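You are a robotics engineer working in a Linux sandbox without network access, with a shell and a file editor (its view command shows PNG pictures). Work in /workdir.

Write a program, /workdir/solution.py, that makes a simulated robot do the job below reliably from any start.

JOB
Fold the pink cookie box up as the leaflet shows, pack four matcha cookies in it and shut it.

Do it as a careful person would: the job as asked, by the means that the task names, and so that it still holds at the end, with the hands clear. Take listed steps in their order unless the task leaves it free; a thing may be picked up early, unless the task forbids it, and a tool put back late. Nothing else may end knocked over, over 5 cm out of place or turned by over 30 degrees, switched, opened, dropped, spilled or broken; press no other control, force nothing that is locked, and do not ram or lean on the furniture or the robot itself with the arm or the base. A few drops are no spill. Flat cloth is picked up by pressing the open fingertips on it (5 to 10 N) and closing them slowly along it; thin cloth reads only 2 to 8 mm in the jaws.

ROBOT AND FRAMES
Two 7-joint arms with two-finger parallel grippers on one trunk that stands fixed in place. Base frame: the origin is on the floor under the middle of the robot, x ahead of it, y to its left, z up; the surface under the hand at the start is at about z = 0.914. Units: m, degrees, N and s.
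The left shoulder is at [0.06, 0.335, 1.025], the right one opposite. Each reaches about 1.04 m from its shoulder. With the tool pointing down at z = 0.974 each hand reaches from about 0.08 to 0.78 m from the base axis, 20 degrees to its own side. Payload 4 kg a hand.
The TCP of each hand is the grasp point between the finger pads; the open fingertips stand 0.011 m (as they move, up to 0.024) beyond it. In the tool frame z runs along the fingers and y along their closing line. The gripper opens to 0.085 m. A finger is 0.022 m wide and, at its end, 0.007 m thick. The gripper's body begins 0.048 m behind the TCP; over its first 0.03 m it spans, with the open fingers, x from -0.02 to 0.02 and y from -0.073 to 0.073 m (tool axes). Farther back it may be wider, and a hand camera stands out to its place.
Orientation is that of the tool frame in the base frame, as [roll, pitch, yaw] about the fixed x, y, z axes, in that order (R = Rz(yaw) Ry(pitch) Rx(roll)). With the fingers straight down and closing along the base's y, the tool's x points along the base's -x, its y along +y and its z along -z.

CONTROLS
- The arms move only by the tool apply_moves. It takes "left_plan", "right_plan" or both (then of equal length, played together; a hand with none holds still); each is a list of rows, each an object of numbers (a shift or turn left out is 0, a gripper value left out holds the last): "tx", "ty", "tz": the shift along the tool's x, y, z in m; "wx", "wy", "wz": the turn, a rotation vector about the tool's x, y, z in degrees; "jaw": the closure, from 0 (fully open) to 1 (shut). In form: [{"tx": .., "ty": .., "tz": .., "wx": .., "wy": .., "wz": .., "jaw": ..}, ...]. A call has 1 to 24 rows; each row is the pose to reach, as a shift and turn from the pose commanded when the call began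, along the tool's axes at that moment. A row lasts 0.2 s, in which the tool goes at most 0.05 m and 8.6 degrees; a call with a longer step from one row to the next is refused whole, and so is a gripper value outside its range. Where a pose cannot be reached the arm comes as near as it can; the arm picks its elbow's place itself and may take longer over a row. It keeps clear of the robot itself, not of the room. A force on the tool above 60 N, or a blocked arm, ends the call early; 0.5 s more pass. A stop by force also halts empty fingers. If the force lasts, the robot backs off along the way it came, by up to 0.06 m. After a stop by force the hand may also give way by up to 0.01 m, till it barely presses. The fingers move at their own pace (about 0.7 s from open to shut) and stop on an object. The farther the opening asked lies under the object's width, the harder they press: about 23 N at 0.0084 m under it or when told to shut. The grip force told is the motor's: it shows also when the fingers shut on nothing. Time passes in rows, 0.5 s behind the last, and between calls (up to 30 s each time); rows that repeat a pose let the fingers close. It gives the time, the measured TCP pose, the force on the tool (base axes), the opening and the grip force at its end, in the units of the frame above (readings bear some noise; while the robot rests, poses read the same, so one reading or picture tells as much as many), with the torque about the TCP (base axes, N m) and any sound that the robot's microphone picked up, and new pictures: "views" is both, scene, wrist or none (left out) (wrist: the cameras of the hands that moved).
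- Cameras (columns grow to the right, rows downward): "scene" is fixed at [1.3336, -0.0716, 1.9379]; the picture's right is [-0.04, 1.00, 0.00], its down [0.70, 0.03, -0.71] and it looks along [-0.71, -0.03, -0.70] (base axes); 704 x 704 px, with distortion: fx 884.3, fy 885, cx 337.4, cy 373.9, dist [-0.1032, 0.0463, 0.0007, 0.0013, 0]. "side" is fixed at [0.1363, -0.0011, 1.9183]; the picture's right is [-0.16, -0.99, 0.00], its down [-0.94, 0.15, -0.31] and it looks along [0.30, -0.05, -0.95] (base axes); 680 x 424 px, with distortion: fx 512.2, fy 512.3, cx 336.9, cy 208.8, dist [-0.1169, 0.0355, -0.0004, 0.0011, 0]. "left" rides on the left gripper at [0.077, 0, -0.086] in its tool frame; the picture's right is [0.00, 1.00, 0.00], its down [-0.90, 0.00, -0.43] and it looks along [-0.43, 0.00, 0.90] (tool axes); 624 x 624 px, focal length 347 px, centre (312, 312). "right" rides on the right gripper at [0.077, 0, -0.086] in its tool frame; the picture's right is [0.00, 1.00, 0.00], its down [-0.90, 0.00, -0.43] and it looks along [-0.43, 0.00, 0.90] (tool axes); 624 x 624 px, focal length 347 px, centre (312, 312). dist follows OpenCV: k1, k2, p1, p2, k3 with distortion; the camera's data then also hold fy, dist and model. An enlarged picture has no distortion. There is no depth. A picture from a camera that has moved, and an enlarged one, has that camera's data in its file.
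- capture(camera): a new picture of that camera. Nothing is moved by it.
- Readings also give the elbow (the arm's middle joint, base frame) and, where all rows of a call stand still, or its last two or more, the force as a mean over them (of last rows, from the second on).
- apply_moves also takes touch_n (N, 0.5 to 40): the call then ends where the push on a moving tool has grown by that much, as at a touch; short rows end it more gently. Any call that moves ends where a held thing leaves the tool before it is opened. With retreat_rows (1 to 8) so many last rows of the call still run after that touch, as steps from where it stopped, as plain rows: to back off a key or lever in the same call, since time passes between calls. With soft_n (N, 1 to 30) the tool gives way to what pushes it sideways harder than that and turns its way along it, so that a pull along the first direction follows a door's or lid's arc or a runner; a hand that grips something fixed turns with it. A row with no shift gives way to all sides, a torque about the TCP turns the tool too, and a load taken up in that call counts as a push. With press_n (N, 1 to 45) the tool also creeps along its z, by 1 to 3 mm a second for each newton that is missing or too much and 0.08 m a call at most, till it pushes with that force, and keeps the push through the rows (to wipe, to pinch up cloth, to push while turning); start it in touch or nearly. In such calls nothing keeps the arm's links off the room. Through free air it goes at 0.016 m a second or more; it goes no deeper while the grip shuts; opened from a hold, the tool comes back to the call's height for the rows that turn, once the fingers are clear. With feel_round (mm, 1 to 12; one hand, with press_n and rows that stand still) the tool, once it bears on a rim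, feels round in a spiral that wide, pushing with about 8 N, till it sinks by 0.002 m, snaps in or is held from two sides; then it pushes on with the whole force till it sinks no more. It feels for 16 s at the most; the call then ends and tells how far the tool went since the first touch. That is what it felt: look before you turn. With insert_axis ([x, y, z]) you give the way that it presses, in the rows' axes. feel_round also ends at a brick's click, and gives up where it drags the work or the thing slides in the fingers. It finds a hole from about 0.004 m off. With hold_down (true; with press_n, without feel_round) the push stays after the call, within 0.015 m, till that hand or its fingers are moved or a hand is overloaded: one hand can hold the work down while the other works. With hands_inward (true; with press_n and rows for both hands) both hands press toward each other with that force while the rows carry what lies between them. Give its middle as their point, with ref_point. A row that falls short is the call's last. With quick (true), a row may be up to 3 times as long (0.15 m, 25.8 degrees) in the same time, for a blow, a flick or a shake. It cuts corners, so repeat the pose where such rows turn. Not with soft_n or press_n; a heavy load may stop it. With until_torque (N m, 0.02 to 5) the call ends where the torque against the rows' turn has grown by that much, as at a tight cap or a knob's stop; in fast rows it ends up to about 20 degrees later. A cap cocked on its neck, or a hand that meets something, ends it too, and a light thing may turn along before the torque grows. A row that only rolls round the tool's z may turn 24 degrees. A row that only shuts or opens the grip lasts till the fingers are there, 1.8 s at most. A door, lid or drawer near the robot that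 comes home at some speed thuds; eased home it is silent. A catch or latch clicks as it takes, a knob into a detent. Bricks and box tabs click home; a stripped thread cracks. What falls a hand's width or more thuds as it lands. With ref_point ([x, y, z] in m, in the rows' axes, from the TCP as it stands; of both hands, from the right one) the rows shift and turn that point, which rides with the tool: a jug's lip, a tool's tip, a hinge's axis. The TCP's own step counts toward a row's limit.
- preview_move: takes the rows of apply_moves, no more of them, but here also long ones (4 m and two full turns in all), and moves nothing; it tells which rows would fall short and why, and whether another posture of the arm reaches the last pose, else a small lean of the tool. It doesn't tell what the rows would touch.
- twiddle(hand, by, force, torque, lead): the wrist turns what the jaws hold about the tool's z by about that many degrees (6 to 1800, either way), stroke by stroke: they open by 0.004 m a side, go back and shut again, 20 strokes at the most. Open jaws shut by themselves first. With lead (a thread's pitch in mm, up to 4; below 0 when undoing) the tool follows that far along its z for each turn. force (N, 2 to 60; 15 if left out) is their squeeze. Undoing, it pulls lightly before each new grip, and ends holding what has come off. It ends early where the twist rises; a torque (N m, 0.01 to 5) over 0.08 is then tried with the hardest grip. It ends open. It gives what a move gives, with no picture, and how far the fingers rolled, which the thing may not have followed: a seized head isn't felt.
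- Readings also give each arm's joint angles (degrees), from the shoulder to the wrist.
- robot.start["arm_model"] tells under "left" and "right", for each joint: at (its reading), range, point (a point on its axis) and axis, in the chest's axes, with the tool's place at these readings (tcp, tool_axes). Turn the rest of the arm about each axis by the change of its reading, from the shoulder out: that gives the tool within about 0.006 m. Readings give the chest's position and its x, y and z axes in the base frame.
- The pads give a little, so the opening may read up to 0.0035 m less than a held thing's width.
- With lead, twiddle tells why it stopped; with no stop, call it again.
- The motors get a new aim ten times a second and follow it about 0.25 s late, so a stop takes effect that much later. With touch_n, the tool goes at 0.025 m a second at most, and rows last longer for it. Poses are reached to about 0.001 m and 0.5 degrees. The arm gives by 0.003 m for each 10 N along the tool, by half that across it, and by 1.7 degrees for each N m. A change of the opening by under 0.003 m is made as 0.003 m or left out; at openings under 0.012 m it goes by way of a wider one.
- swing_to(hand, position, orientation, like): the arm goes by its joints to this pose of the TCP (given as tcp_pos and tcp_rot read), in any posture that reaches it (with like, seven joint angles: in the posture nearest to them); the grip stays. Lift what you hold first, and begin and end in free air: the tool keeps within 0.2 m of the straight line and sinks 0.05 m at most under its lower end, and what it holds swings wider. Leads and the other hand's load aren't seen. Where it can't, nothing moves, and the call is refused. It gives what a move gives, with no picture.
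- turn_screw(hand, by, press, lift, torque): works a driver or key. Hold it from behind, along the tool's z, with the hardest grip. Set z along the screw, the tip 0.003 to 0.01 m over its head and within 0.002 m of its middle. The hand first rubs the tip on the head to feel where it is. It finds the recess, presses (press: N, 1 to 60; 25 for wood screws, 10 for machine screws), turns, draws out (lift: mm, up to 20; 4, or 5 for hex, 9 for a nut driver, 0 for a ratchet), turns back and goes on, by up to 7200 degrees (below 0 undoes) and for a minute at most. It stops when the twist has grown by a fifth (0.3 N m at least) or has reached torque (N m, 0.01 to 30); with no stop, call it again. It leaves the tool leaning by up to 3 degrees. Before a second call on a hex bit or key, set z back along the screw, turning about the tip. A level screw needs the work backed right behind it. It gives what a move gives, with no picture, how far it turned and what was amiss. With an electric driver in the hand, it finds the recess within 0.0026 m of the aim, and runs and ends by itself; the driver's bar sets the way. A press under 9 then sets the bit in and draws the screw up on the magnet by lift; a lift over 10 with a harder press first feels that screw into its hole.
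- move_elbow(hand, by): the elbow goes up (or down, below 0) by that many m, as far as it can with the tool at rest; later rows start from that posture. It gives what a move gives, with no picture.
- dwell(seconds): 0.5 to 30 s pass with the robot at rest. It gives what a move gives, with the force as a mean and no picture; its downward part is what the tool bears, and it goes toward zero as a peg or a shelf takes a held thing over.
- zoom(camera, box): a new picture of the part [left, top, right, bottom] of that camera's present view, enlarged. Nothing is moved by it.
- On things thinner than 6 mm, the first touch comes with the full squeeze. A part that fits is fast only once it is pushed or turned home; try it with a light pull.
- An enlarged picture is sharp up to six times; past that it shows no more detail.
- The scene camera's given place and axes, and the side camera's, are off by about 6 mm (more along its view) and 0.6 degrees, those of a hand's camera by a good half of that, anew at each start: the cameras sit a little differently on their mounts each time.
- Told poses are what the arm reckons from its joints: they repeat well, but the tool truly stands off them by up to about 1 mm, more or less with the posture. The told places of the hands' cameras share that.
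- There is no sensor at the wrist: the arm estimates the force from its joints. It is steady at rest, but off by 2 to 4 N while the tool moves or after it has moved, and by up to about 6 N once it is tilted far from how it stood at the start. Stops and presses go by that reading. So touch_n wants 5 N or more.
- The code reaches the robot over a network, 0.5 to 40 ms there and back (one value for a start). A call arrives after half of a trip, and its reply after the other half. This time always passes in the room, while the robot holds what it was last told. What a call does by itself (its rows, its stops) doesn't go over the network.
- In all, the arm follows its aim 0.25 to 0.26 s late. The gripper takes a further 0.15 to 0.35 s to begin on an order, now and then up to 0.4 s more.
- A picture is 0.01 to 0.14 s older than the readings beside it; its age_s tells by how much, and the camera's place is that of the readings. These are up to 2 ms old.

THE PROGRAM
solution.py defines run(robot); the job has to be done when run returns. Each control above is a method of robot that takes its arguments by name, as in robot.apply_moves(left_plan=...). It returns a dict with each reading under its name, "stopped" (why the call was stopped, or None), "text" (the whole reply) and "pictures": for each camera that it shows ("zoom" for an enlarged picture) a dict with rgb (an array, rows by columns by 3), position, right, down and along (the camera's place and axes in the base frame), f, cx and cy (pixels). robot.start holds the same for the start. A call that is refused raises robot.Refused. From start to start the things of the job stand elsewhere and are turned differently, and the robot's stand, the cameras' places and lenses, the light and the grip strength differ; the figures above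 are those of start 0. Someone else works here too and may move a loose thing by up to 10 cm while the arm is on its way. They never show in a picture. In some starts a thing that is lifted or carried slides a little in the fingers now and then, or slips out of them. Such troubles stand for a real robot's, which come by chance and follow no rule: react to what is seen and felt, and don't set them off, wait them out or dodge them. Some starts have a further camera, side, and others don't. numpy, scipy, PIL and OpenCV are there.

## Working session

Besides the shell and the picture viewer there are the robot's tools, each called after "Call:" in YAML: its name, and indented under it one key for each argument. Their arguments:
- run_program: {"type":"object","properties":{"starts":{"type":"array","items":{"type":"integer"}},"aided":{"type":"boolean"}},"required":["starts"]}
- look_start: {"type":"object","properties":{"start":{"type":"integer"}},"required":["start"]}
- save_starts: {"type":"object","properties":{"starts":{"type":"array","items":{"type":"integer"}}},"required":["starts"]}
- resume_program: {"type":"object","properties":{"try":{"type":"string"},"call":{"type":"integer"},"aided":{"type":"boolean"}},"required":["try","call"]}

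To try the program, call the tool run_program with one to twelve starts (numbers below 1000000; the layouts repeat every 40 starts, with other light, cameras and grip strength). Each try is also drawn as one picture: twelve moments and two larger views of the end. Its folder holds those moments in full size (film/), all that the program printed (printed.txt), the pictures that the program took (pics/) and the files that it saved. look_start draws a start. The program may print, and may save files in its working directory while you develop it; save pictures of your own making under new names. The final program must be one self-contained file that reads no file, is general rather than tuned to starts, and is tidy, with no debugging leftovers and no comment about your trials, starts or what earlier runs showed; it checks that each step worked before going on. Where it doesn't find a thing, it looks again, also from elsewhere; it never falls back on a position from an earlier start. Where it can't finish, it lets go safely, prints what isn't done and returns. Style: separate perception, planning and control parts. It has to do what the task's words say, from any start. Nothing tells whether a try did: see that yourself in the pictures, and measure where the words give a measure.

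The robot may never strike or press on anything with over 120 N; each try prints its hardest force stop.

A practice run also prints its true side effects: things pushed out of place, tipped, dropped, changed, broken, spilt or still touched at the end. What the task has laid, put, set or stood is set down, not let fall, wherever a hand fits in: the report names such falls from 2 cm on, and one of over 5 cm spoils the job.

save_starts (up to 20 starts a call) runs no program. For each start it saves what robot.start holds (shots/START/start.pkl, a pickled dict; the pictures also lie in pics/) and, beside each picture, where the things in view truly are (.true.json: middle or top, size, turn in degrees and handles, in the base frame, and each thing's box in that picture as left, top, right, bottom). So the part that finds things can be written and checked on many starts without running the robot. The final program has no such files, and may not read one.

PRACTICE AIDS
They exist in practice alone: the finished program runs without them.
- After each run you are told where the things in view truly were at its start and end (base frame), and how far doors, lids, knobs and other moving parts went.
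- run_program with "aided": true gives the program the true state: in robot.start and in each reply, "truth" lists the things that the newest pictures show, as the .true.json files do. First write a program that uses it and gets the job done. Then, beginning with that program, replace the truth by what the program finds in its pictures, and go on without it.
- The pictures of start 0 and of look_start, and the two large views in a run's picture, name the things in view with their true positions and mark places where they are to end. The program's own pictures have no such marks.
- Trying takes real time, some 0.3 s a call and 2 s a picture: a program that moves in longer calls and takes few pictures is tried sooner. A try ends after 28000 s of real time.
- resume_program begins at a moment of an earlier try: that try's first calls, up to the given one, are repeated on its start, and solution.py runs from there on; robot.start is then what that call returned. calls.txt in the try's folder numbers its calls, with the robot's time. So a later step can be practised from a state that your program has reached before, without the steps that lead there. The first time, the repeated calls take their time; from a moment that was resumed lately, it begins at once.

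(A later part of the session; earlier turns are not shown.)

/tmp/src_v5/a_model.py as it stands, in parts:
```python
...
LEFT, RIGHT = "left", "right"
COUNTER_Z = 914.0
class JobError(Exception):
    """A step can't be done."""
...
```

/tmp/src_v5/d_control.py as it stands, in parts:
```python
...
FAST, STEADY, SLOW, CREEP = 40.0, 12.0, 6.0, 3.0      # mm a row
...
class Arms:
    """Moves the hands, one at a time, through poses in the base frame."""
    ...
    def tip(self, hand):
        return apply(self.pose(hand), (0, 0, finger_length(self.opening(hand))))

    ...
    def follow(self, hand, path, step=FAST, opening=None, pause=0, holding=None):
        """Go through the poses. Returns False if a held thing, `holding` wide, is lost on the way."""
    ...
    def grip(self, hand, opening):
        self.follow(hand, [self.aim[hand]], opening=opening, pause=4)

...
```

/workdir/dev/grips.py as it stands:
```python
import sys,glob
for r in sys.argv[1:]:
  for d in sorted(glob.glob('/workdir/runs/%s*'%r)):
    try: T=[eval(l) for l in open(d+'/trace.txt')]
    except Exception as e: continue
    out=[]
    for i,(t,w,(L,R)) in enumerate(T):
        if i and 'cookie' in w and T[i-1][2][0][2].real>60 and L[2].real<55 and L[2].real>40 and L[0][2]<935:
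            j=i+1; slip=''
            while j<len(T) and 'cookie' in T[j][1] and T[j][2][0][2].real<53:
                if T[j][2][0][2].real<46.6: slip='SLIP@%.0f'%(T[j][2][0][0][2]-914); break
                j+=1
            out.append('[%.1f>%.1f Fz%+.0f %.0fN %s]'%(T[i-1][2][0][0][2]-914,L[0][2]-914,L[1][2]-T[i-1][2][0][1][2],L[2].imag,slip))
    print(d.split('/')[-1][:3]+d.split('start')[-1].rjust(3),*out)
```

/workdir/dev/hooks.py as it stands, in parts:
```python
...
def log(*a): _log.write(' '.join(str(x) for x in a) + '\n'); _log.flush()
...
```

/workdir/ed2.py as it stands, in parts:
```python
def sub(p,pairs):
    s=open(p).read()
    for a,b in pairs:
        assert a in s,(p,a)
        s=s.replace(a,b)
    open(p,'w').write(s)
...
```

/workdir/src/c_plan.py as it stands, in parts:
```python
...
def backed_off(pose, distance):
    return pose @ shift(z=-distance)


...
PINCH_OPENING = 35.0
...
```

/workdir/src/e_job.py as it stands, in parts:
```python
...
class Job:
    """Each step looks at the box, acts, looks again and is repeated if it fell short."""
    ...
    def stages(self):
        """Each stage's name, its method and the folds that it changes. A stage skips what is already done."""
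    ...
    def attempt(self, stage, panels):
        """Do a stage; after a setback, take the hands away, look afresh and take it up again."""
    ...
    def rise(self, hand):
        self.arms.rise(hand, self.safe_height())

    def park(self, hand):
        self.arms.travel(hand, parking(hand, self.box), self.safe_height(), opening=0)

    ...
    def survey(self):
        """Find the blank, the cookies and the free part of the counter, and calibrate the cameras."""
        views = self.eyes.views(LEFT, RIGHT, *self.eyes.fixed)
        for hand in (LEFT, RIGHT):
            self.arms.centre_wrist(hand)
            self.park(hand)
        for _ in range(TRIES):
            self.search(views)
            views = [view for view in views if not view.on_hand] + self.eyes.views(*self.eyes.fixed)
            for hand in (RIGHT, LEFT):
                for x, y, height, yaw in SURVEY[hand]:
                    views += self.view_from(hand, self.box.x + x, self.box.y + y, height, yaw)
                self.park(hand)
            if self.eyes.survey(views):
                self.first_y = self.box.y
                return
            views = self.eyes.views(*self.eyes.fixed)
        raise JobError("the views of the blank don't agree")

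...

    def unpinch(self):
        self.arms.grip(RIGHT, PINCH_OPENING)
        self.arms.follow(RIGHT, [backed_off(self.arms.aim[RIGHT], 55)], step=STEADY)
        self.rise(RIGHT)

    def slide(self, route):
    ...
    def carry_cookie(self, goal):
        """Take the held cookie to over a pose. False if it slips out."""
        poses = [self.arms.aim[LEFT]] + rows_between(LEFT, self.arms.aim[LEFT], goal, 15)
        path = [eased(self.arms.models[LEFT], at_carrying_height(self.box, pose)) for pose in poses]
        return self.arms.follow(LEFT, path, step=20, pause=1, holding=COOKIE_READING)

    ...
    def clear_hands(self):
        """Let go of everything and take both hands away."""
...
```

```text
truly, parts that move: pink cookie box right side turns from 90 (shut) to 0 (open) degrees: -0 at the start, -0 to 147 on the way, 89.8 at the end; pink cookie box left side turns from 90 (shut) to 0 (open) degrees: -0 at the start, -0 to 146.5 on the way, 89.5 at the end; pink cookie box front wall turns from 90 (shut) to 0 (open) degrees: -0 at the start, -0 to 90.5 on the way, 89.4 at the end; pink cookie box back wall turns from 90 (shut) to 0 (open) degrees: -0 at the start, -0.1 to 90.5 on the way, 87.6 at the end; pink cookie box wall top turns from 90 (shut) to 0 (open) degrees: -0 at the start, -0 to 98.2 on the way, 92 at the end; pink cookie box right back ear turns from 90 (shut) to 0 (open) degrees: 0 at the start, -27.9 to 161.4 on the way, 92.4 at the end; pink cookie box right front ear turns from 90 (shut) to 0 (open) degrees: -0 at the start, -27.9 to 151.9 on the way, 89.6 at the end; pink cookie box left back ear turns from 90 (shut) to 0 (open) degrees: 0 at the start, -27.9 to 157.6 on the way, 89.4 at the end
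The box is folded, packed with four cookies and shut.

start 81: the program ran to its end; ended at 857 s after 565 calls; force stops 0; side effects: none; picture: runs/064_start81/film.png
truly, at the start (base frame, m): pink cookie box middle [0.653, -0.16, 0.915], turned 160.0 degrees; matcha cookie middle [0.581, 0.132, 0.923], turned -6.0 degrees; pink cookie box inside top [0.652, -0.162, 0.917], turned 160.0 degrees; matcha cookie middle [0.702, 0.186, 0.923], turned 104.0 degrees; matcha cookie middle [0.664, 0.105, 0.923], turned 52.0 degrees; matcha cookie middle [0.508, 0.127, 0.923], turned -80.0 degrees; pink cookie box right side middle [0.557, -0.126, 0.915], turned to -0.0 degrees (shut 90.0, open 0.0); pink cookie box right back ear middle [0.522, -0.227, 0.915], turned to 0.0 degrees (shut 90.0, open 0.0); pink cookie box right front ear middle [0.593, -0.025, 0.915], turned to -0.0 degrees (shut 90.0, open 0.0); pink cookie box right lid wing middle [0.496, -0.329, 0.915], turned to 0.0 degrees (shut 90.0, open 0.0); pink cookie box back wall middle [0.617, -0.261, 0.915], turned to -0.0 degrees (shut 90.0, open 0.0); pink cookie box inner wall middle [0.707, -0.007, 0.915], turned to 0.0 degrees (shut 90.0, open 0.0); pink cookie box wall top middle [0.698, -0.033, 0.915], turned to -0.0 degrees (shut 90.0, open 0.0); pink cookie box front wall middle [0.689, -0.06, 0.915], turned to -0.0 degrees (shut 90.0, open 0.0); pink cookie box lid middle [0.583, -0.357, 0.915], turned to 0.0 degrees (shut 90.0, open 0.0)
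truly, at the end (base frame, m): pink cookie box middle [0.544, -0.112, 0.915], turned 179.0 degrees; pink cookie box right back ear middle [0.495, -0.19, 0.941], turned to 89.4 degrees (shut 90.0, open 0.0); pink cookie box back wall middle [0.543, -0.195, 0.941], turned to 87.6 degrees (shut 90.0, open 0.0); pink cookie box right lid wing middle [0.474, -0.115, 0.945], turned to 95.8 degrees (shut 90.0, open 0.0); pink cookie box right side middle [0.468, -0.111, 0.941], turned to 89.4 degrees (shut 90.0, open 0.0); pink cookie box left back ear middle [0.592, -0.191, 0.941], turned to 89.4 degrees (shut 90.0, open 0.0); pink cookie box lid middle [0.544, -0.119, 0.964], turned to 93.4 degrees (shut 90.0, open 0.0); pink cookie box left lid wing middle [0.615, -0.117, 0.945], turned to 95.0 degrees (shut 90.0, open 0.0)
truly, parts that move: pink cookie box right side turns from 90 (shut) to 0 (open) degrees: -0 at the start, -0 to 144.5 on the way, 89.4 at the end; pink cookie box right back ear turns from 90 (shut) to 0 (open) degrees: 0 at the start, -23.3 to 155.2 on the way, 89.4 at the end; pink cookie box right front ear turns from 90 (shut) to 0 (open) degrees: -0 at the start, -23.3 to 149.7 on the way, 89.6 at the end; pink cookie box right lid wing turns from 90 (shut) to 0 (open) degrees: 0 at the start, 0 to 164.6 on the way, 95.8 at the end; pink cookie box back wall turns from 90 (shut) to 0 (open) degrees: -0 at the start, -0.1 to 90.5 on the way, 87.6 at the end; pink cookie box inner wall turns from 90 (shut) to 0 (open) degrees: 0 at the start, 0 to 109.3 on the way, 87.1 at the end; pink cookie box wall top turns from 90 (shut) to 0 (open) degrees: -0 at the start, -0 to 98.2 on the way, 92.1 at the end; pink cookie box front wall turns from 90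 (shut) to 0 (open) degrees: -0 at the start, -0 to 90.7 on the way, 89.4 at the end
The box is folded, packed with four cookies and shut.

start 82: the program ran to its end; ended at 968 s after 630 calls; force stops 2, the hardest at 65 N; side effects: none; picture: runs/064_start82/film.png
truly, at the start (base frame, m): pink cookie box middle [0.612, -0.11, 0.915], turned 169.0 degrees; matcha cookie middle [0.668, 0.205, 0.923], turned 60.0 degrees; pink cookie box inside top [0.612, -0.112, 0.917], turned 169.0 degrees; matcha cookie middle [0.517, 0.119, 0.923], turned -92.0 degrees; matcha cookie middle [0.589, 0.159, 0.923], turned -3.0 degrees; matcha cookie middle [0.737, 0.122, 0.923], turned 89.0 degrees; pink cookie box right back ear middle [0.492, -0.195, 0.915], turned to 0.0 degrees (shut 90.0, open 0.0); pink cookie box right side middle [0.512, -0.091, 0.915], turned to -0.0 degrees (shut 90.0, open 0.0); pink cookie box right lid wing middle [0.481, -0.3, 0.915], turned to 0.0 degrees (shut 90.0, open 0.0); pink cookie box back wall middle [0.591, -0.215, 0.915], turned to -0.0 degrees (shut 90.0, open 0.0); pink cookie box lid middle [0.571, -0.315, 0.915], turned to 0.0 degrees (shut 90.0, open 0.0); pink cookie box right front ear middle [0.533, 0.015, 0.915], turned to -0.0 degrees (shut 90.0, open 0.0); pink cookie box lid flap middle [0.553, -0.41, 0.915], turned to 0.0 degrees (shut 90.0, open 0.0); pink cookie box left back ear middle [0.691, -0.234, 0.915], turned to 0.0 degrees (shut 90.0, open 0.0); pink cookie box front wall middle [0.633, -0.006, 0.915], turned to -0.0 degrees (shut 90.0, open 0.0); pink cookie box left lid wing middle [0.66, -0.336, 0.915], turned to 0.0 degrees (shut 90.0, open 0.0)
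truly, at the end (base frame, m): pink cookie box middle [0.55, -0.079, 0.915], turned -179.0 degrees; matcha cookie middle [0.578, -0.111, 0.926], turned 59.0 degrees; pink cookie box inside top [0.55, -0.081, 0.917], turned -179.0 degrees; matcha cookie middle [0.524, -0.109, 0.926], turned 72.0 degrees; matcha cookie middle [0.578, -0.053, 0.926], turned 57.0 degrees; matcha cookie middle [0.522, -0.055, 0.926], turned -121.0 degrees; pink cookie box right lid wing middle [0.483, -0.16, 1.029], turned to 97.5 degrees (shut 90.0, open 0.0); pink cookie box lid flap middle [0.552, -0.157, 1.124], turned to 6.6 degrees (shut 90.0, open 0.0); pink cookie box lid middle [0.552, -0.178, 1.029], turned to 50.4 degrees (shut 90.0, open 0.0); pink cookie box right back ear middle [0.504, -0.157, 0.94], turned to 92.6 degrees (shut 90.0, open 0.0); pink cookie box back wall middle [0.552, -0.177, 0.935], turned to 50.7 degrees (shut 90.0, open 0.0); pink cookie box left lid wing middle [0.622, -0.157, 1.029], turned to 96.6 degrees (shut 90.0, open 0.0); pink cookie box right side middle [0.474, -0.081, 0.941], turned to 91.5 degrees (shut 90.0, open 0.0); pink cookie box left back ear middle [0.6, -0.155, 0.94], turned to 92.2 degrees (shut 90.0, open 0.0)
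truly, parts that move: pink cookie box right back ear turns from 90 (shut) to 0 (open) degrees: 0 at the start, -24.7 to 158.3 on the way, 92.6 at the end; pink cookie box right side turns from 90 (shut) to 0 (open) degrees: -0 at the start, -0 to 145 on the way, 91.5 at the end; pink cookie box right lid wing turns from 90 (shut) to 0 (open) degrees: 0 at the start, 0 to 166.6 on the way, 97.5 at the end; pink cookie box back wall turns from 90 (shut) to 0 (open) degrees: -0 at the start, -0.1 to 90.5 on the way, 50.7 at the end; pink cookie box lid turns from 90 (shut) to 0 (open) degrees: 0 at the start, -0.2 to 86.1 on the way, 50.4 at the end; pink cookie box right front ear turns from 90 (shut) to 0 (open) degrees: -0 at the start, -24.7 to 150.4 on the way, 89.6 at the end; pink cookie box lid flap turns from 90 (shut) to 0 (open) degrees: 0 at the start, -53.4 to 107.7 on the way, 6.6 at the end; pink cookie box left back ear turns from 90 (shut) to 0 (open) degrees: 0 at the start, -27.9 to 158.2 on the way, 92.2 at the end
Stopped: the right hand can't go on (stopped in row 23 (right hand): the force on the tool passed its limit at 65 N (the readings are from after the stop); the commanded pose is now the measured one). Not done: shutting the lid.

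start 84: the program ran to its end; ended at 889 s after 591 calls; force stops 0; side effects: none; picture: runs/064_start84/film.png
truly, at the start (base frame, m): pink cookie box middle [0.518, -0.11, 0.915], turned 166.0 degrees; matcha cookie middle [0.562, 0.127, 0.923], turned 35.0 degrees; pink cookie box inside top [0.518, -0.112, 0.917], turned 166.0 degrees; matcha cookie middle [0.483, 0.168, 0.923], turned 11.0 degrees; matcha cookie middle [0.407, 0.171, 0.923], turned -101.0 degrees; matcha cookie middle [0.649, 0.164, 0.923], turned 111.0 degrees; pink cookie box right front ear middle [0.446, 0.019, 0.915], turned to -0.0 degrees (shut 90.0, open 0.0); pink cookie box right side middle [0.42, -0.086, 0.915], turned to -0.0 degrees (shut 90.0, open 0.0); pink cookie box right back ear middle [0.394, -0.189, 0.915], turned to 0.0 degrees (shut 90.0, open 0.0); pink cookie box inner wall middle [0.558, 0.048, 0.915], turned to 0.0 degrees (shut 90.0, open 0.0); pink cookie box wall top middle [0.551, 0.021, 0.915], turned to -0.0 degrees (shut 90.0, open 0.0); pink cookie box front wall middle [0.544, -0.007, 0.915], turned to -0.0 degrees (shut 90.0, open 0.0); pink cookie box back wall middle [0.493, -0.214, 0.915], turned to -0.0 degrees (shut 90.0, open 0.0); pink cookie box right lid wing middle [0.379, -0.293, 0.915], turned to 0.0 degrees (shut 90.0, open 0.0); pink cookie box lid middle [0.468, -0.312, 0.915], turned to 0.0 degrees (shut 90.0, open 0.0); white rose middle [0.752, 0.486, 0.93], turned -103.0 degrees
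truly, at the end (base frame, m): pink cookie box middle [0.481, -0.088, 0.915], turned -180.0 degrees; pink cookie box back wall middle [0.481, -0.171, 0.941], turned to 87.6 degrees (shut 90.0, open 0.0); pink cookie box left back ear middle [0.53, -0.167, 0.941], turned to 89.4 degrees (shut 90.0, open 0.0); pink cookie box right lid wing middle [0.412, -0.093, 0.945], turned to 96.4 degrees (shut 90.0, open 0.0); pink cookie box right side middle [0.405, -0.088, 0.941], turned to 89.4 degrees (shut 90.0, open 0.0); pink cookie box lid middle [0.481, -0.095, 0.964], turned to 93.3 degrees (shut 90.0, open 0.0); pink cookie box left lid wing middle [0.551, -0.093, 0.945], turned to 96.6 degrees (shut 90.0, open 0.0); pink cookie box left side middle [0.558, -0.088, 0.941], turned to 89.6 degrees (shut 90.0, open 0.0); white rose middle [0.752, 0.486, 0.93], turned -103.0 degrees; pink cookie box wall top middle [0.481, -0.01, 0.966], turned to 88.3 degrees (shut 90.0, open 0.0); white rose middle [0.776, 0.522, 0.942], turned -143.0 degrees; pink cookie box lid flap middle [0.481, -0.018, 0.943], turned to 86.4 degrees (shut 90.0, open 0.0); pink cookie box inner wall middle [0.481, -0.014, 0.941], turned to 90.9 degrees (shut 90.0, open 0.0)
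truly, parts that move: pink cookie box right front ear turns from 90 (shut) to 0 (open) degrees: -0 at the start, -20.6 to 148.6 on the way, 89.6 at the end; pink cookie box right side turns from 90 (shut) to 0 (open) degrees: -0 at the start, -0 to 143.5 on the way, 89.4 at the end; pink cookie box right back ear turns from 90 (shut) to 0 (open) degrees: 0 at the start, -20.5 to 158.8 on the way, 91.1 at the end; pink cookie box inner wall turns from 90 (shut) to 0 (open) degrees: 0 at the start, 0 to 109.5 on the way, 90.9 at the end; pink cookie box wall top turns from 90 (shut) to 0 (open) degrees: -0 at the start, -0 to 98.3 on the way, 88.3 at the end; pink cookie box front wall turns from 90 (shut) to 0 (open) degrees: -0 at the start, -0 to 90.6 on the way, 89.4 at the end; pink cookie box back wall turns from 90 (shut) to 0 (open) degrees: -0 at the start, -0.2 to 90.5 on the way, 87.6 at the end; pink cookie box right lid wing turns from 90 (shut) to 0 (open) degrees: 0 at the start, 0 to 165.7 on the way, 96.4 at the end
The box is folded, packed with four cookies and shut.

start 85: the program ran to its end; ended at 876 s after 587 calls; force stops 0; side effects: none; picture: runs/064_start85/film.png
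truly, at the start (base frame, m): pink cookie box middle [0.512, -0.203, 0.915], turned 172.0 degrees; matcha cookie middle [0.654, -0.01, 0.923], turned 150.0 degrees; pink cookie box inside top [0.512, -0.205, 0.917], turned 172.0 degrees; matcha cookie middle [0.576, 0.072, 0.923], turned 50.0 degrees; matcha cookie middle [0.419, 0.045, 0.923], turned -90.0 degrees; matcha cookie middle [0.492, 0.099, 0.923], turned -15.0 degrees; pink cookie box right side middle [0.412, -0.19, 0.915], turned to -0.0 degrees (shut 90.0, open 0.0); pink cookie box right back ear middle [0.398, -0.295, 0.915], turned to 0.0 degrees (shut 90.0, open 0.0); pink cookie box back wall middle [0.498, -0.309, 0.915], turned to -0.0 degrees (shut 90.0, open 0.0); pink cookie box right front ear middle [0.426, -0.083, 0.915], turned to -0.0 degrees (shut 90.0, open 0.0); pink cookie box right lid wing middle [0.394, -0.401, 0.915], turned to 0.0 degrees (shut 90.0, open 0.0); pink cookie box front wall middle [0.527, -0.097, 0.915], turned to -0.0 degrees (shut 90.0, open 0.0); pink cookie box lid middle [0.485, -0.409, 0.915], turned to 0.0 degrees (shut 90.0, open 0.0); pink cookie box wall top middle [0.53, -0.069, 0.915], turned to -0.0 degrees (shut 90.0, open 0.0); pink cookie box left side middle [0.613, -0.217, 0.915], turned to -0.0 degrees (shut 90.0, open 0.0); pink cookie box left back ear middle [0.599, -0.322, 0.915], turned to 0.0 degrees (shut 90.0, open 0.0)
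truly, at the end (base frame, m): pink cookie box middle [0.482, -0.107, 0.915], turned -180.0 degrees; pink cookie box inside top [0.482, -0.108, 0.917], turned -180.0 degrees; pink cookie box back wall middle [0.482, -0.189, 0.941], turned to 87.5 degrees (shut 90.0, open 0.0); pink cookie box left back ear middle [0.531, -0.185, 0.941], turned to 89.4 degrees (shut 90.0, open 0.0); pink cookie box right lid wing middle [0.412, -0.111, 0.945], turned to 96.6 degrees (shut 90.0, open 0.0); pink cookie box right side middle [0.405, -0.107, 0.941], turned to 89.9 degrees (shut 90.0, open 0.0); pink cookie box lid middle [0.482, -0.114, 0.964], turned to 93.3 degrees (shut 90.0, open 0.0); pink cookie box left lid wing middle [0.552, -0.11, 0.945], turned to 94.8 degrees (shut 90.0, open 0.0); pink cookie box left side middle [0.559, -0.106, 0.941], turned to 89.4 degrees (shut 90.0, open 0.0); pink cookie box wall top middle [0.481, -0.028, 0.966], turned to 83.6 degrees (shut 90.0, open 0.0); pink cookie box lid flap middle [0.482, -0.036, 0.943], turned to 86.4 degrees (shut 90.0, open 0.0); white rose middle [0.752, 0.436, 0.93], turned -103.0 degrees; pink cookie box inner wall middle [0.482, -0.032, 0.942], turned to 95.5 degrees (shut 90.0, open 0.0); white rose middle [0.776, 0.472, 0.942], turned -143.0 degrees
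truly, parts that move: pink cookie box right side turns from 90 (shut) to 0 (open) degrees: -0 at the start, -0 to 146.5 on the way, 89.9 at the end; pink cookie box right back ear turns from 90 (shut) to 0 (open) degrees: 0 at the start, -27.9 to 159.8 on the way, 90.5 at the end; pink cookie box back wall turns from 90 (shut) to 0 (open) degrees: -0 at the start, -0.3 to 90.5 on the way, 87.5 at the end; pink cookie box right front ear turns from 90 (shut) to 0 (open) degrees: -0 at the start, -27.9 to 148 on the way, 89.6 at the end; pink cookie box right lid wing turns from 90 (shut) to 0 (open) degrees: 0 at the start, 0 to 166.1 on the way, 96.6 at the end; pink cookie box front wall turns from 90 (shut) to 0 (open) degrees: -0 at the start, -0 to 90.6 on the way, 89.5 at the end; pink cookie box lid turns from 90 (shut) to 0 (open) degrees: 0 at the start, -0.3 to 93.3 on the way, 93.3 at the end; pink cookie box wall top turns from 90 (shut) to 0 (open) degrees: -0 at the start, -0 to 98.3 on the way, 83.6 at the end
The box is folded, packed with four cookies and shut.

start 86: the program ran to its end; ended at 845 s after 561 calls; force stops 0; side effects: none; picture: runs/064_start86/film.png
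truly, at the start (base frame, m): pink cookie box middle [0.48, -0.193, 0.915], turned 150.0 degrees; matcha cookie middle [0.644, 0.153, 0.923], turned 108.0 degrees; pink cookie box inside top [0.479, -0.195, 0.917], turned 150.0 degrees; matcha cookie middle [0.417, 0.086, 0.923], turned -97.0 degrees; matcha cookie middle [0.494, 0.093, 0.923], turned -24.0 degrees; matcha cookie middle [0.576, 0.072, 0.923], turned 50.0 degrees; pink cookie box right back ear middle [0.339, -0.236, 0.915], turned to 0.0 degrees (shut 90.0, open 0.0); pink cookie box back wall middle [0.427, -0.286, 0.915], turned to -0.0 degrees (shut 90.0, open 0.0); pink cookie box right side middle [0.392, -0.143, 0.915], turned to -0.0 degrees (shut 90.0, open 0.0); pink cookie box right lid wing middle [0.296, -0.332, 0.915], turned to 0.0 degrees (shut 90.0, open 0.0); pink cookie box lid middle [0.377, -0.374, 0.915], turned to 0.0 degrees (shut 90.0, open 0.0); pink cookie box left back ear middle [0.516, -0.336, 0.915], turned to 0.0 degrees (shut 90.0, open 0.0); pink cookie box left side middle [0.569, -0.244, 0.915], turned to -0.0 degrees (shut 90.0, open 0.0); pink cookie box right front ear middle [0.445, -0.05, 0.915], turned to -0.0 degrees (shut 90.0, open 0.0); pink cookie box front wall middle [0.533, -0.101, 0.915], turned to -0.0 degrees (shut 90.0, open 0.0); pink cookie box left lid wing middle [0.455, -0.422, 0.915], turned to 0.0 degrees (shut 90.0, open 0.0)
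truly, at the end (base frame, m): pink cookie box inside top [0.483, -0.115, 0.917], turned 180.0 degrees; pink cookie box back wall middle [0.483, -0.196, 0.941], turned to 87.6 degrees (shut 90.0, open 0.0); pink cookie box right lid wing middle [0.413, -0.118, 0.945], turned to 96.9 degrees (shut 90.0, open 0.0); pink cookie box right side middle [0.406, -0.113, 0.941], turned to 89.5 degrees (shut 90.0, open 0.0); pink cookie box lid middle [0.483, -0.121, 0.964], turned to 93.5 degrees (shut 90.0, open 0.0); pink cookie box left lid wing middle [0.552, -0.118, 0.945], turned to 96.8 degrees (shut 90.0, open 0.0); pink cookie box left side middle [0.559, -0.114, 0.941], turned to 89.5 degrees (shut 90.0, open 0.0); pink cookie box wall top middle [0.483, -0.035, 0.966], turned to 83.6 degrees (shut 90.0, open 0.0); pink cookie box lid flap middle [0.483, -0.043, 0.942], turned to 86.3 degrees (shut 90.0, open 0.0); white rose middle [0.752, 0.436, 0.93], turned -103.0 degrees; pink cookie box inner wall middle [0.483, -0.039, 0.942], turned to 95.5 degrees (shut 90.0, open 0.0); white rose middle [0.776, 0.472, 0.942], turned -143.0 degrees
truly, parts that move: pink cookie box right back ear turns from 90 (shut) to 0 (open) degrees: 0 at the start, -26.3 to 159.2 on the way, 91.4 at the end; pink cookie box back wall turns from 90 (shut) to 0 (open) degrees: -0 at the start, -0.1 to 90.5 on the way, 87.6 at the end; pink cookie box right side turns from 90 (shut) to 0 (open) degrees: -0 at the start, -0 to 145.6 on the way, 89.5 at the end; pink cookie box right lid wing turns from 90 (shut) to 0 (open) degrees: 0 at the start, 0 to 166.6 on the way, 96.9 at the end; pink cookie box lid turns from 90 (shut) to 0 (open) degrees: 0 at the start, -0.3 to 93.5 on the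 way, 93.5 at the end; pink cookie box left back ear turns from 90 (shut) to 0 (open) degrees: 0 at the start, -27.9 to 157.2 on the way, 89.4 at the end; pink cookie box left side turns from 90 (shut) to 0 (open) degrees: -0 at the start, -0 to 146.5 on the way, 89.5 at the end; pink cookie box right front ear turns from 90 (shut) to 0 (open) degrees: -0 at the start, -26.4 to 149.1 on the way, 89.6 at the end
The box is folded, packed with four cookies and shut.

start 88: the program ran to its end; ended at 907 s after 611 calls; force stops 0; side effects: none; picture: runs/064_start88/film.png
truly, at the start (base frame, m): pink cookie box middle [0.527, -0.097, 0.915], turned -173.0 degrees; matcha cookie middle [0.478, 0.173, 0.923], turned 11.0 degrees; pink cookie box inside top [0.527, -0.099, 0.917], turned -173.0 degrees; matcha cookie middle [0.656, 0.108, 0.923], turned 101.0 degrees; matcha cookie middle [0.575, 0.214, 0.923], turned 64.0 degrees; matcha cookie middle [0.464, 0.263, 0.923], turned -75.0 degrees; pink cookie box right side middle [0.426, -0.109, 0.915], turned to -0.0 degrees (shut 90.0, open 0.0); pink cookie box right back ear middle [0.438, -0.215, 0.915], turned to 0.0 degrees (shut 90.0, open 0.0); pink cookie box inner wall middle [0.508, 0.065, 0.915], turned to 0.0 degrees (shut 90.0, open 0.0); pink cookie box right front ear middle [0.414, -0.002, 0.915], turned to -0.0 degrees (shut 90.0, open 0.0); pink cookie box wall top middle [0.512, 0.037, 0.915], turned to -0.0 degrees (shut 90.0, open 0.0); pink cookie box front wall middle [0.515, 0.009, 0.915], turned to -0.0 degrees (shut 90.0, open 0.0); pink cookie box back wall middle [0.539, -0.203, 0.915], turned to -0.0 degrees (shut 90.0, open 0.0); pink cookie box right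 lid wing middle [0.461, -0.318, 0.915], turned to 0.0 degrees (shut 90.0, open 0.0); pink cookie box left front ear middle [0.616, 0.021, 0.915], turned to -0.0 degrees (shut 90.0, open 0.0); pink cookie box lid middle [0.551, -0.304, 0.915], turned to 0.0 degrees (shut 90.0, open 0.0)
truly, at the end (base frame, m): pink cookie box middle [0.481, -0.074, 0.915], turned -180.0 degrees; pink cookie box inside top [0.481, -0.075, 0.917], turned -180.0 degrees; pink cookie box back wall middle [0.482, -0.156, 0.941], turned to 87.6 degrees (shut 90.0, open 0.0); pink cookie box left back ear middle [0.531, -0.152, 0.941], turned to 89.4 degrees (shut 90.0, open 0.0); pink cookie box right lid wing middle [0.412, -0.078, 0.945], turned to 97.3 degrees (shut 90.0, open 0.0); pink cookie box right side middle [0.405, -0.074, 0.941], turned to 89.5 degrees (shut 90.0, open 0.0); pink cookie box lid middle [0.481, -0.081, 0.964], turned to 93.5 degrees (shut 90.0, open 0.0); pink cookie box left lid wing middle [0.552, -0.077, 0.945], turned to 95.6 degrees (shut 90.0, open 0.0); white rose middle [0.752, 0.536, 0.93], turned -103.0 degrees; pink cookie box left side middle [0.558, -0.073, 0.941], turned to 89.5 degrees (shut 90.0, open 0.0); white rose middle [0.776, 0.572, 0.942], turned -143.0 degrees; pink cookie box wall top middle [0.481, 0.005, 0.966], turned to 89.2 degrees (shut 90.0, open 0.0); pink cookie box lid flap middle [0.481, -0.003, 0.942], turned to 86.2 degrees (shut 90.0, open 0.0); pink cookie box inner wall middle [0.481, 0.001, 0.941], turned to 89.9 degrees (shut 90.0, open 0.0); pink cookie box front wall middle [0.481, 0.008, 0.941], turned to 89.4 degrees (shut 90.0, open 0.0)
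truly, parts that move: pink cookie box right side turns from 90 (shut) to 0 (open) degrees: -0 at the start, -0 to 146.6 on the way, 89.5 at the end; pink cookie box right back ear turns from 90 (shut) to 0 (open) degrees: 0 at the start, -27.9 to 156.7 on the way, 90.1 at the end; pink cookie box inner wall turns from 90 (shut) to 0 (open) degrees: 0 at the start, 0 to 104.7 on the way, 89.9 at the end; pink cookie box right front ear turns from 90 (shut) to 0 (open) degrees: -0 at the start, -27.9 to 150.7 on the way, 89.6 at the end; pink cookie box wall top turns from 90 (shut) to 0 (open) degrees: -0 at the start, -0 to 98.2 on the way, 89.2 at the end; pink cookie box front wall turns from 90 (shut) to 0 (open) degrees: -0 at the start, -0 to 90.5 on the way, 89.4 at the end; pink cookie box back wall turns from 90 (shut) to 0 (open) degrees: -0 at the start, -0.1 to 90.5 on the way, 87.6 at the end; pink cookie box right lid wing turns from 90 (shut) to 0 (open) degrees: 0 at the start, 0 to 167.2 on the way, 97.3 at the end
The box is folded, packed with four cookies and shut.
```

```bash
cd /workdir; python3 dev/grips.py 064; grep -h "!!!" runs/064*/log.txt | cut -c1-150; tail -22 runs/064_start82/log.txt | cut -c1-190; echo; tail -14 runs/064_start80/log.txt | cut -c1-190; echo;  tail -12 runs/064_start85/log.txt | cut -c1-190
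```

```text
064 43 [8.7>5.3 Fz+0 15N ] [9.2>5.8 Fz+0 17N ] [8.5>6.1 Fz+3 13N ] [8.9>5.6 Fz+0 15N ]
064 50 [8.8>5.4 Fz-0 10N ] [10.6>6.6 Fz-0 9N ] [8.8>5.4 Fz+0 7N ] [8.2>5.1 Fz+0 9N ]
064 51 [9.2>6.0 Fz+0 11N ] [9.7>6.3 Fz-0 12N ] [8.8>5.3 Fz+0 9N ] [8.6>5.2 Fz+0 11N ]
064 56 [9.2>5.6 Fz-0 14N ] [9.0>6.6 Fz+1 16N ] [8.6>4.9 Fz+0 14N ] [8.9>5.2 Fz+0 13N ]
064  7 [8.9>5.5 Fz+0 7N ] [8.7>5.3 Fz+0 8N ] [9.2>5.6 Fz+0 8N ] [8.9>5.1 Fz-0 6N ]
064 80 [9.3>5.8 Fz+0 10N ] [9.0>6.8 Fz+3 12N ] [8.7>5.1 Fz+1 10N SLIP@31] [9.2>5.8 Fz+0 12N ] [8.9>6.0 Fz+0 14N ]
064 81 [9.7>6.3 Fz-0 10N ] [8.9>5.7 Fz+0 10N ] [9.3>5.5 Fz+0 8N ] [9.1>5.8 Fz+0 10N ] [8.8>5.3 Fz+0 11N ]
064 82 [8.9>5.4 Fz+1 6N ] [10.3>6.9 Fz+0 8N ] [8.6>5.5 Fz-1 8N ] [9.8>5.9 Fz+0 6N ]
064 84 [8.6>4.9 Fz+0 9N ] [9.8>6.1 Fz-0 10N ] [9.1>5.4 Fz+1 10N ] [8.9>5.4 Fz+1 13N ]
064 85 [8.7>5.1 Fz+0 12N ] [9.1>5.7 Fz-1 12N ] [9.1>5.4 Fz-0 10N ] [9.4>5.9 Fz+0 12N ]
064 86 [9.3>5.7 Fz-0 7N ] [9.6>6.2 Fz+0 8N ] [8.9>5.6 Fz+1 6N ] [8.8>5.2 Fz+0 8N ]
064 88 [8.7>5.9 Fz+1 11N ] [9.1>5.6 Fz+0 9N ] [8.9>5.3 Fz+0 7N ] [8.7>5.1 Fz+0 10N ]
!!! JobError fold_by_edge/push_over INJECTED in push_over at 125
!!! JobError shut_lid/tuck_lid INJECTED in tuck_lid at 793
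!!! JobError put_in_place/slide INJECTED in slide at 154
!!! JobError place_cookie/carry_cookie INJECTED in place_cookie at 624
!!! JobError fold_ears/fold_ear INJECTED in fold_ear at 272
!!! JobError shut_lid/bend_lid INJECTED in bend_lid at 768
!!! JobError shut_lid/bend_lid the right hand can't go on (stopped in row 4 (right hand): the force on the tool passed its limit at 62 N (the readings
!!! JobError shut_lid/bend_lid the right hand can't go on (stopped in row 23 (right hand): the force on the tool passed its limit at 65 N (the reading
!!! JobError fold_front_wall/roll_front_wall INJECTED in roll_front_wall at 352
!!! JobError attempt/lower_tray INJECTED in lower_tray at 655
!!! JobError shut_lid/take_over_lid INJECTED in take_over_lid at 742
!!! JobError fold_by_edge/push_over INJECTED in fold_flap_and_wings at 534
!!! JobError shut_lid/press_lid INJECTED in press_lid at 814
!!! JobError survey/park INJECTED in survey at 18
!!! JobError fold_front_wall/level_ears INJECTED in level_ears at 318
!!! JobError fold_front_wall/latch_front_wall INJECTED in latch_front_wall at 437
716 #185 cookies fetc [-29, 210, 0]~2 [27, 24, 3]~2 [-29, -32, 3]~4 [26, -35, 3]~3
723 #186 fetch_cookie/place_cookie OK (545 -91 0.5) err -0.5 -0.1 0.2 0.96 [93, 169, 124] 
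730 #189 cookies take [28, 26, 3]~1 [26, -32, 3]~1 [-29, 24, 3]~2 [-28, -30, 3]~2
736 #192 stop_box/approach OK (545 -92 0.7) err -1.0 -1.0 0.3 0.96 [231, 218, 190] 
747 #195 bend_lid/approach OK (546 -92 0.7) err 0.3 1.0 0.0 0.96 [71, 173, 202] 
!!! JobError shut_lid/bend_lid INJECTED in bend_lid at 768
788 #201 attempt/start_afresh OK (546 -94 0.9) err -0.4 -0.8 0.1 0.98 [191, 224, 111]  bw=52 lid=45/46 flap=0/-1
801 #204 stop_box/approach OK (545 -94 0.9) err -1.0 -1.1 0.0 0.98 [246, 222, 132] 
810 #207 bend_lid/approach OK (546 -93 1.0) err -0.3 0.6 0.2 0.97 [117, 177, 121] 
838 #210 shut_lid/take_over_lid OK (546 -95 1.0) err -0.2 -0.5 0.0 0.89 [93, 162, 28]  bw=86/86 lid=73/74 flap=2/-1 nwg=77/96
861 #213 shut_lid/tuck_lid OK (547 -89 1.0) err -0.0 -0.1 0.2 0.87 [168, 116, 73]  bw=81/81 lid=59/60 flap=90/-3 nwg=75/96 fwg=93/94
875 #216 attempt/shut_lid OK (547 -89 1.0) err -0.0 -0.1 0.2 0.88 [182, 133, 96]  bw=80 lid=59/60 flap=90/-3 nwg=75/96
886 #219 stop_box/approach OK (546 -90 1.1) err -0.8 -0.6 0.2 0.92 [189, 197, 120]  bw=51 lid=47/49 flap=114/3 nwg=96/96
895 #222 bend_lid/approach OK (547 -89 1.2) err -0.2 0.7 0.2 0.81 [90, 150, 76]  bw=57 lid=56/57 flap=122/3
   ! 899 shut_lid/bend_lid  stopped in row 4 (right hand): the force on the tool passed its limit at 62 N (the readings are from after the stop); the commanded pose is now the me
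!!! JobError shut_lid/bend_lid the right hand can't go on (stopped in row 4 (right hand): the force on the tool passed its limit at 62 N (the readings are from after the stop); the commanded
920 #228 attempt/start_afresh OK (548 -86 1.3) err -0.5 -0.5 0.2 0.89 [184, 224, 83]  bw=52/52 lid=51/51 flap=6/7
938 #231 stop_box/approach OK (548 -86 1.2) err -0.8 -0.1 0.1 0.94 [223, 230, 174] 
947 #234 bend_lid/approach OK (549 -85 1.3) err 0.0 0.5 0.2 0.92 [118, 186, 148] 
   ! 954 shut_lid/bend_lid  stopped in row 23 (right hand): the force on the tool passed its limit at 65 N (the readings are from after the stop); the commanded pose is now the m
!!! JobError shut_lid/bend_lid the right hand can't go on (stopped in row 23 (right hand): the force on the tool passed its limit at 65 N (the readings are from after the stop); the commande
Stopped: the right hand can't go on (stopped in row 23 (right hand): the force on the tool passed its limit at 65 N (the readings are from after the stop); the commanded pose is now the meas

717 #187 cookies fetc [-92, 205, 0]~2 [27, 25, 3]~1 [-27, -32, 3]~2 [27, -36, 3]~2
725 #188 fetch_cookie/place_cookie OK (456 -102 0.3) err -0.4 1.9 -0.0 0.88 [83, 233, 125] 
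733 #191 cookies take [28, 25, 3]~1 [-29, 24, 3]~1 [28, -36, 3]~1 [-26, -31, 3]~1
739 #194 stop_box/approach OK (457 -104 0.3) err 0.6 0.2 -0.0 0.91 [197, 264, 192]  nwg=97/97
751 #197 bend_lid/approach OK (457 -104 0.0) err 0.9 0.2 -0.3 0.90 [74, 236, 211] 
778 #200 shut_lid/take_over_lid OK (457 -105 -0.0) err -0.1 -0.1 -0.3 0.83 [98, 140, 63]  bw=89/89 lid=69/70
!!! JobError shut_lid/tuck_lid INJECTED in tuck_lid at 793
814 #206 attempt/start_afresh OK (456 -99 -0.4) err 0.1 -1.5 -0.3 0.93 [254, 309, 117]  bw=51 lid=46/46 flap=61/62
833 #209 stop_box/approach OK (456 -98 -0.3) err 0.3 -0.5 -0.4 0.91 [248, 260, 165] 
842 #212 bend_lid/approach OK (456 -98 -0.5) err 0.0 -0.1 -0.4 0.92 [111, 246, 150] 
870 #215 shut_lid/take_over_lid OK (456 -98 -0.7) err -0.6 -0.3 -0.4 0.84 [95, 149, 60]  bw=86/86 lid=74/74 nwg=86/94
896 #218 shut_lid/tuck_lid OK (456 -96 -1.1) err -0.1 -0.3 -0.3 0.85 [127, 125, 84]  bw=87/87 lid=87/87 flap=92/91 nwg=90/94
924 #221 attempt/shut_lid OK (455 -95 -1.0) err -0.8 1.1 -0.2 0.92 [98, 164, 95]  bw=85/88 lid=97/94 flap=92/86
The box is folded, packed with four cookies and shut.

694 #188 cookies take [-28, -31, 3]~1 [29, -31, 3]~0 [-28, 25, 3]~2 [27, 24, 3]~1
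700 #191 stop_box/approach OK (482 -111 0.1) err 0.1 1.2 0.1 0.96 [214, 312, 188] 
711 #194 bend_lid/approach OK (483 -111 0.0) err 0.9 0.3 0.0 0.97 [69, 293, 178] 
738 #197 shut_lid/take_over_lid OK (482 -110 0.2) err -0.1 -0.1 0.1 0.91 [83, 161, 5]  bw=91/89 lid=67/69
!!! JobError shut_lid/take_over_lid INJECTED in take_over_lid at 742
762 #203 attempt/start_afresh OK (482 -110 0.1) err -0.0 0.4 0.1 0.95 [253, 355, 0]  bw=50 lid=47/46 flap=58/58
780 #206 stop_box/approach OK (481 -110 0.1) err -0.4 0.5 0.1 0.96 [267, 340, 153] 
789 #209 bend_lid/approach OK (483 -111 0.0) err 0.8 -0.6 -0.0 0.97 [109, 337, 131] 
816 #212 shut_lid/take_over_lid OK (483 -109 0.3) err 0.5 0.3 0.2 0.90 [88, 159, 15]  bw=87/86 lid=71/73 nwg=77/97
839 #215 shut_lid/tuck_lid OK (482 -106 0.5) err 0.3 0.9 0.2 0.92 [124, 145, 77]  bw=87/87 lid=88/88 flap=92/91 nwg=79/97
866 #218 attempt/shut_lid OK (482 -106 0.5) err 0.1 0.8 0.2 0.97 [96, 156, 68]  bw=87/88 lid=96/93 nwg=82/97
The box is folded, packed with four cookies and shut.
```

View /workdir/runs/064_start82/film.png

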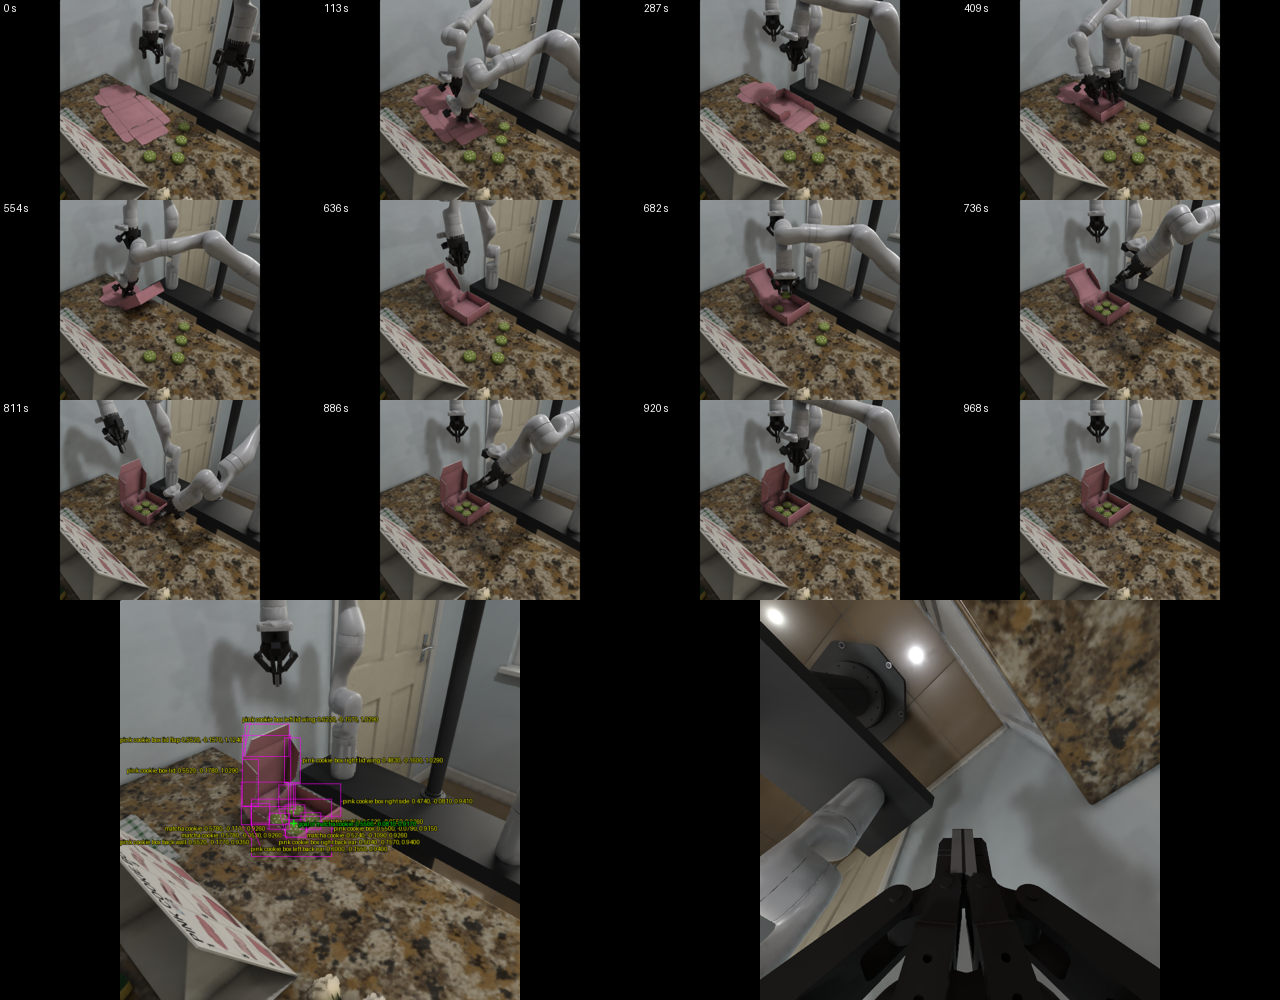

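```bash
cd /workdir && python3 - <<'E'
from ed2 import *
sub('src/e_job.py',[
('''    def unpinch(self):
        self.arms.grip(RIGHT, PINCH_OPENING)
        self.arms.follow(RIGHT, [backed_off(self.arms.aim[RIGHT], 55)], step=STEADY)
        self.rise(RIGHT)
''','''    def unpinch(self):
        self.arms.grip(RIGHT, PINCH_OPENING)
        self.withdraw(RIGHT)
'''),
('''    def park(self, hand):
''','''    def withdraw(self, hand):
        """Draw a low hand back along its fingers before it rises, so that it lifts no panel."""
        if self.arms.tip(hand)[2] < COUNTER_Z + 70:
            self.arms.follow(hand, [backed_off(self.arms.aim[hand], 55)], step=STEADY)
        self.rise(hand)

    def park(self, hand):
'''),
('''        for hand in (LEFT, RIGHT):
            self.rise(hand)
        for hand in (LEFT, RIGHT):
            self.park(hand)
''','''        for hand in (LEFT, RIGHT):
            self.withdraw(hand)
        for hand in (LEFT, RIGHT):
            self.park(hand)
'''),
])
E
grep -n "lower_tray\|cookies take" runs/064_start51/log.txt | head -4 | cut -c1-120; python3 tr.py 064_start51 578 592 l; T=$(grep -m1 "cookies take" runs/064_start51/log.txt | cut -d' ' -f1); echo $T
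python3 resume.py 064_start51 $T - <<'E'
count = [0, 0]
down0 = Job.set_cookie_down
def down(self, goal):
    count[0] += 1
    if count[0] in (1, 3, 6):
        self.carry_cookie(goal); self.arms.grip(LEFT, 56); log('DROPPED'); return False
    return down0(self, goal)
Job.set_cookie_down = down
wait0 = Arms.wait
def wait(self, seconds):
    wait0(self, seconds)
    if seconds == 8 and not count[1]:
        count[1] = 1; raise JobError('INJECTED')
Arms.wait = wait
for _, stage, panels in job.stages()[-2:]:
    job.attempt(stage, panels)
job.clear_hands()
E
```

```text
47:569 #145 lower_tray/approach OK (462 15 0.3) err 1.0 -0.7 -0.1 0.98 [134, 200, 0] 
48:579 #148 attempt/lower_tray OK (462 16 0.3) err 0.4 -0.1 -0.1 0.88 [183, 237, 0]  fw=90 bw=40/40
49:586 #151 cookies take [-87, 208, 0]~1 [-32, 299, 0]~0 [107, 282, 0]~3 [66, 204, 0]~2
53:609 #159 cookies take [-34, 296, 0]~1 [-88, 205, 0]~1 [64, 202, 0]~2 [27, -31, 3]~1
578.9 rise L -131.2 415.8 151.1 F[1, 0, -1] o0.0 g20.9
581.0 park L -130.8 414.2 151.1 F[1, 0, -1] o0.0 g21.0
585.5 park L -130.8 414.1 151.1 F[1, -2, 0] o0.0 g20.5
586.9 close_in L -131.0 414.1 204.0 F[1, -1, 0] o0.0 g21.2
589.8 close_in L 106.0 281.7 63.8 F[-1, 0, 0] o66.5 g0.0
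590.5 close_in L 106.5 282.7 64.2 F[-1, 0, 0] o66.5 g0.0
591.8 close_in L 105.4 286.2 37.0 F[1, 0, 1] o66.5 g0.0
586
1973 solution.py
064_start51 390 ['390', '585.6', 's', 'capture']
```

Call:
resume_program:
  try: "064_start51"
  call: 390
  aided: true

```text
start 51: the program ran to its end; ended at 887 s after 222 calls; force stops 0; side effects: cookie was dropped, not set down; cookie was dropped, not set down; cookie was dropped, not set down; matcha cookie was let fall 6 cm into its place; matcha cookie was let fall 5 cm into its place; matcha cookie was let fall 5 cm into its place; picture: runs/065_start51/film.png
truly, at the start (base frame, m): pink cookie box middle [0.479, -0.003, 0.915], turned 169.0 degrees; matcha cookie middle [0.526, 0.222, 0.923], turned 50.0 degrees; pink cookie box inside top [0.478, -0.004, 0.917], turned 169.0 degrees; matcha cookie middle [0.566, 0.301, 0.923], turned 102.0 degrees; matcha cookie middle [0.375, 0.224, 0.923], turned -1.0 degrees; matcha cookie middle [0.428, 0.315, 0.923], turned -115.0 degrees; pink cookie box left side middle [0.579, -0.022, 0.915], turned to -0.0 degrees (shut 90.0, open 0.0); pink cookie box left back ear middle [0.558, -0.126, 0.915], turned to 0.0 degrees (shut 90.0, open 0.0); pink cookie box back wall middle [0.459, -0.108, 0.915], turned to -0.0 degrees (shut 90.0, open 0.0); pink cookie box left front ear middle [0.599, 0.084, 0.915], turned to -0.0 degrees (shut 90.0, open 0.0); pink cookie box front wall middle [0.499, 0.102, 0.915], turned to -0.0 degrees (shut 90.0, open 0.0); pink cookie box wall top middle [0.504, 0.13, 0.915], turned to -0.0 degrees (shut 90.0, open 0.0); pink cookie box right side middle [0.379, 0.016, 0.915], turned to -0.0 degrees (shut 90.0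, open 0.0); box leaflet middle [0.757, 0.08, 1.038], turned -91.0 degrees; pink cookie box right back ear middle [0.359, -0.088, 0.915], turned to 0.0 degrees (shut 90.0, open 0.0); pink cookie box inner wall middle [0.509, 0.157, 0.915], turned to 0.0 degrees (shut 90.0, open 0.0)
truly, at the end (base frame, m): pink cookie box middle [0.462, 0.021, 0.915], turned -180.0 degrees; white rose middle [0.702, 0.586, 0.93], turned -103.0 degrees; pink cookie box back wall middle [0.462, -0.062, 0.941], turned to 87.5 degrees (shut 90.0, open 0.0); pink cookie box wall top middle [0.462, 0.099, 0.965], turned to 92.1 degrees (shut 90.0, open 0.0); pink cookie box front wall middle [0.462, 0.103, 0.941], turned to 89.4 degrees (shut 90.0, open 0.0); white rose middle [0.726, 0.622, 0.942], turned -143.0 degrees; pink cookie box inner wall middle [0.462, 0.096, 0.941], turned to 87.1 degrees (shut 90.0, open 0.0); pink cookie box lid flap middle [0.462, 0.091, 0.944], turned to 86.8 degrees (shut 90.0, open 0.0); white rose middle [0.719, 0.549, 0.93], turned -99.0 degrees; pink cookie box left back ear middle [0.511, -0.057, 0.94], turned to 89.5 degrees (shut 90.0, open 0.0); pink cookie box left front ear middle [0.509, 0.099, 0.94], turned to 89.6 degrees (shut 90.0, open 0.0); pink cookie box right lid wing middle [0.392, 0.017, 0.946], turned to 95.2 degrees (shut 90.0, open 0.0); pink cookie box lid middle [0.462, 0.014, 0.965], turned to 92.9 degrees (shut 90.0, open 0.0); pink cookie box right side middle [0.385, 0.021, 0.941], turned to 89.8 degrees (shut 90.0, open 0.0); white rose middle [0.744, 0.573, 0.93], turned -96.0 degrees; white rose middle [0.762, 0.619, 0.943], turned -64.0 degrees
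truly, parts that move: pink cookie box left side turns from 90 (shut) to 0 (open) degrees: -0 at the start, -0 to 146.1 on the way, 90.2 at the end; pink cookie box left back ear turns from 90 (shut) to 0 (open) degrees: 0 at the start, -27.9 to 158.2 on the way, 89.5 at the end; pink cookie box back wall turns from 90 (shut) to 0 (open) degrees: -0 at the start, -0.1 to 90.5 on the way, 87.5 at the end; pink cookie box left front ear turns from 90 (shut) to 0 (open) degrees: -0 at the start, -27.9 to 151.1 on the way, 89.6 at the end; pink cookie box front wall turns from 90 (shut) to 0 (open) degrees: -0 at the start, -0 to 90.6 on the way, 89.4 at the end; pink cookie box wall top turns from 90 (shut) to 0 (open) degrees: -0 at the start, -0 to 98.1 on the way, 92.1 at the end; pink cookie box right side turns from 90 (shut) to 0 (open) degrees: -0 at the start, -0 to 145.3 on the way, 89.8 at the end; pink cookie box right back ear turns from 90 (shut) to 0 (open) degrees: 0 at the start, -25.6 to 158.2 on the way, 90.8 at the end
```

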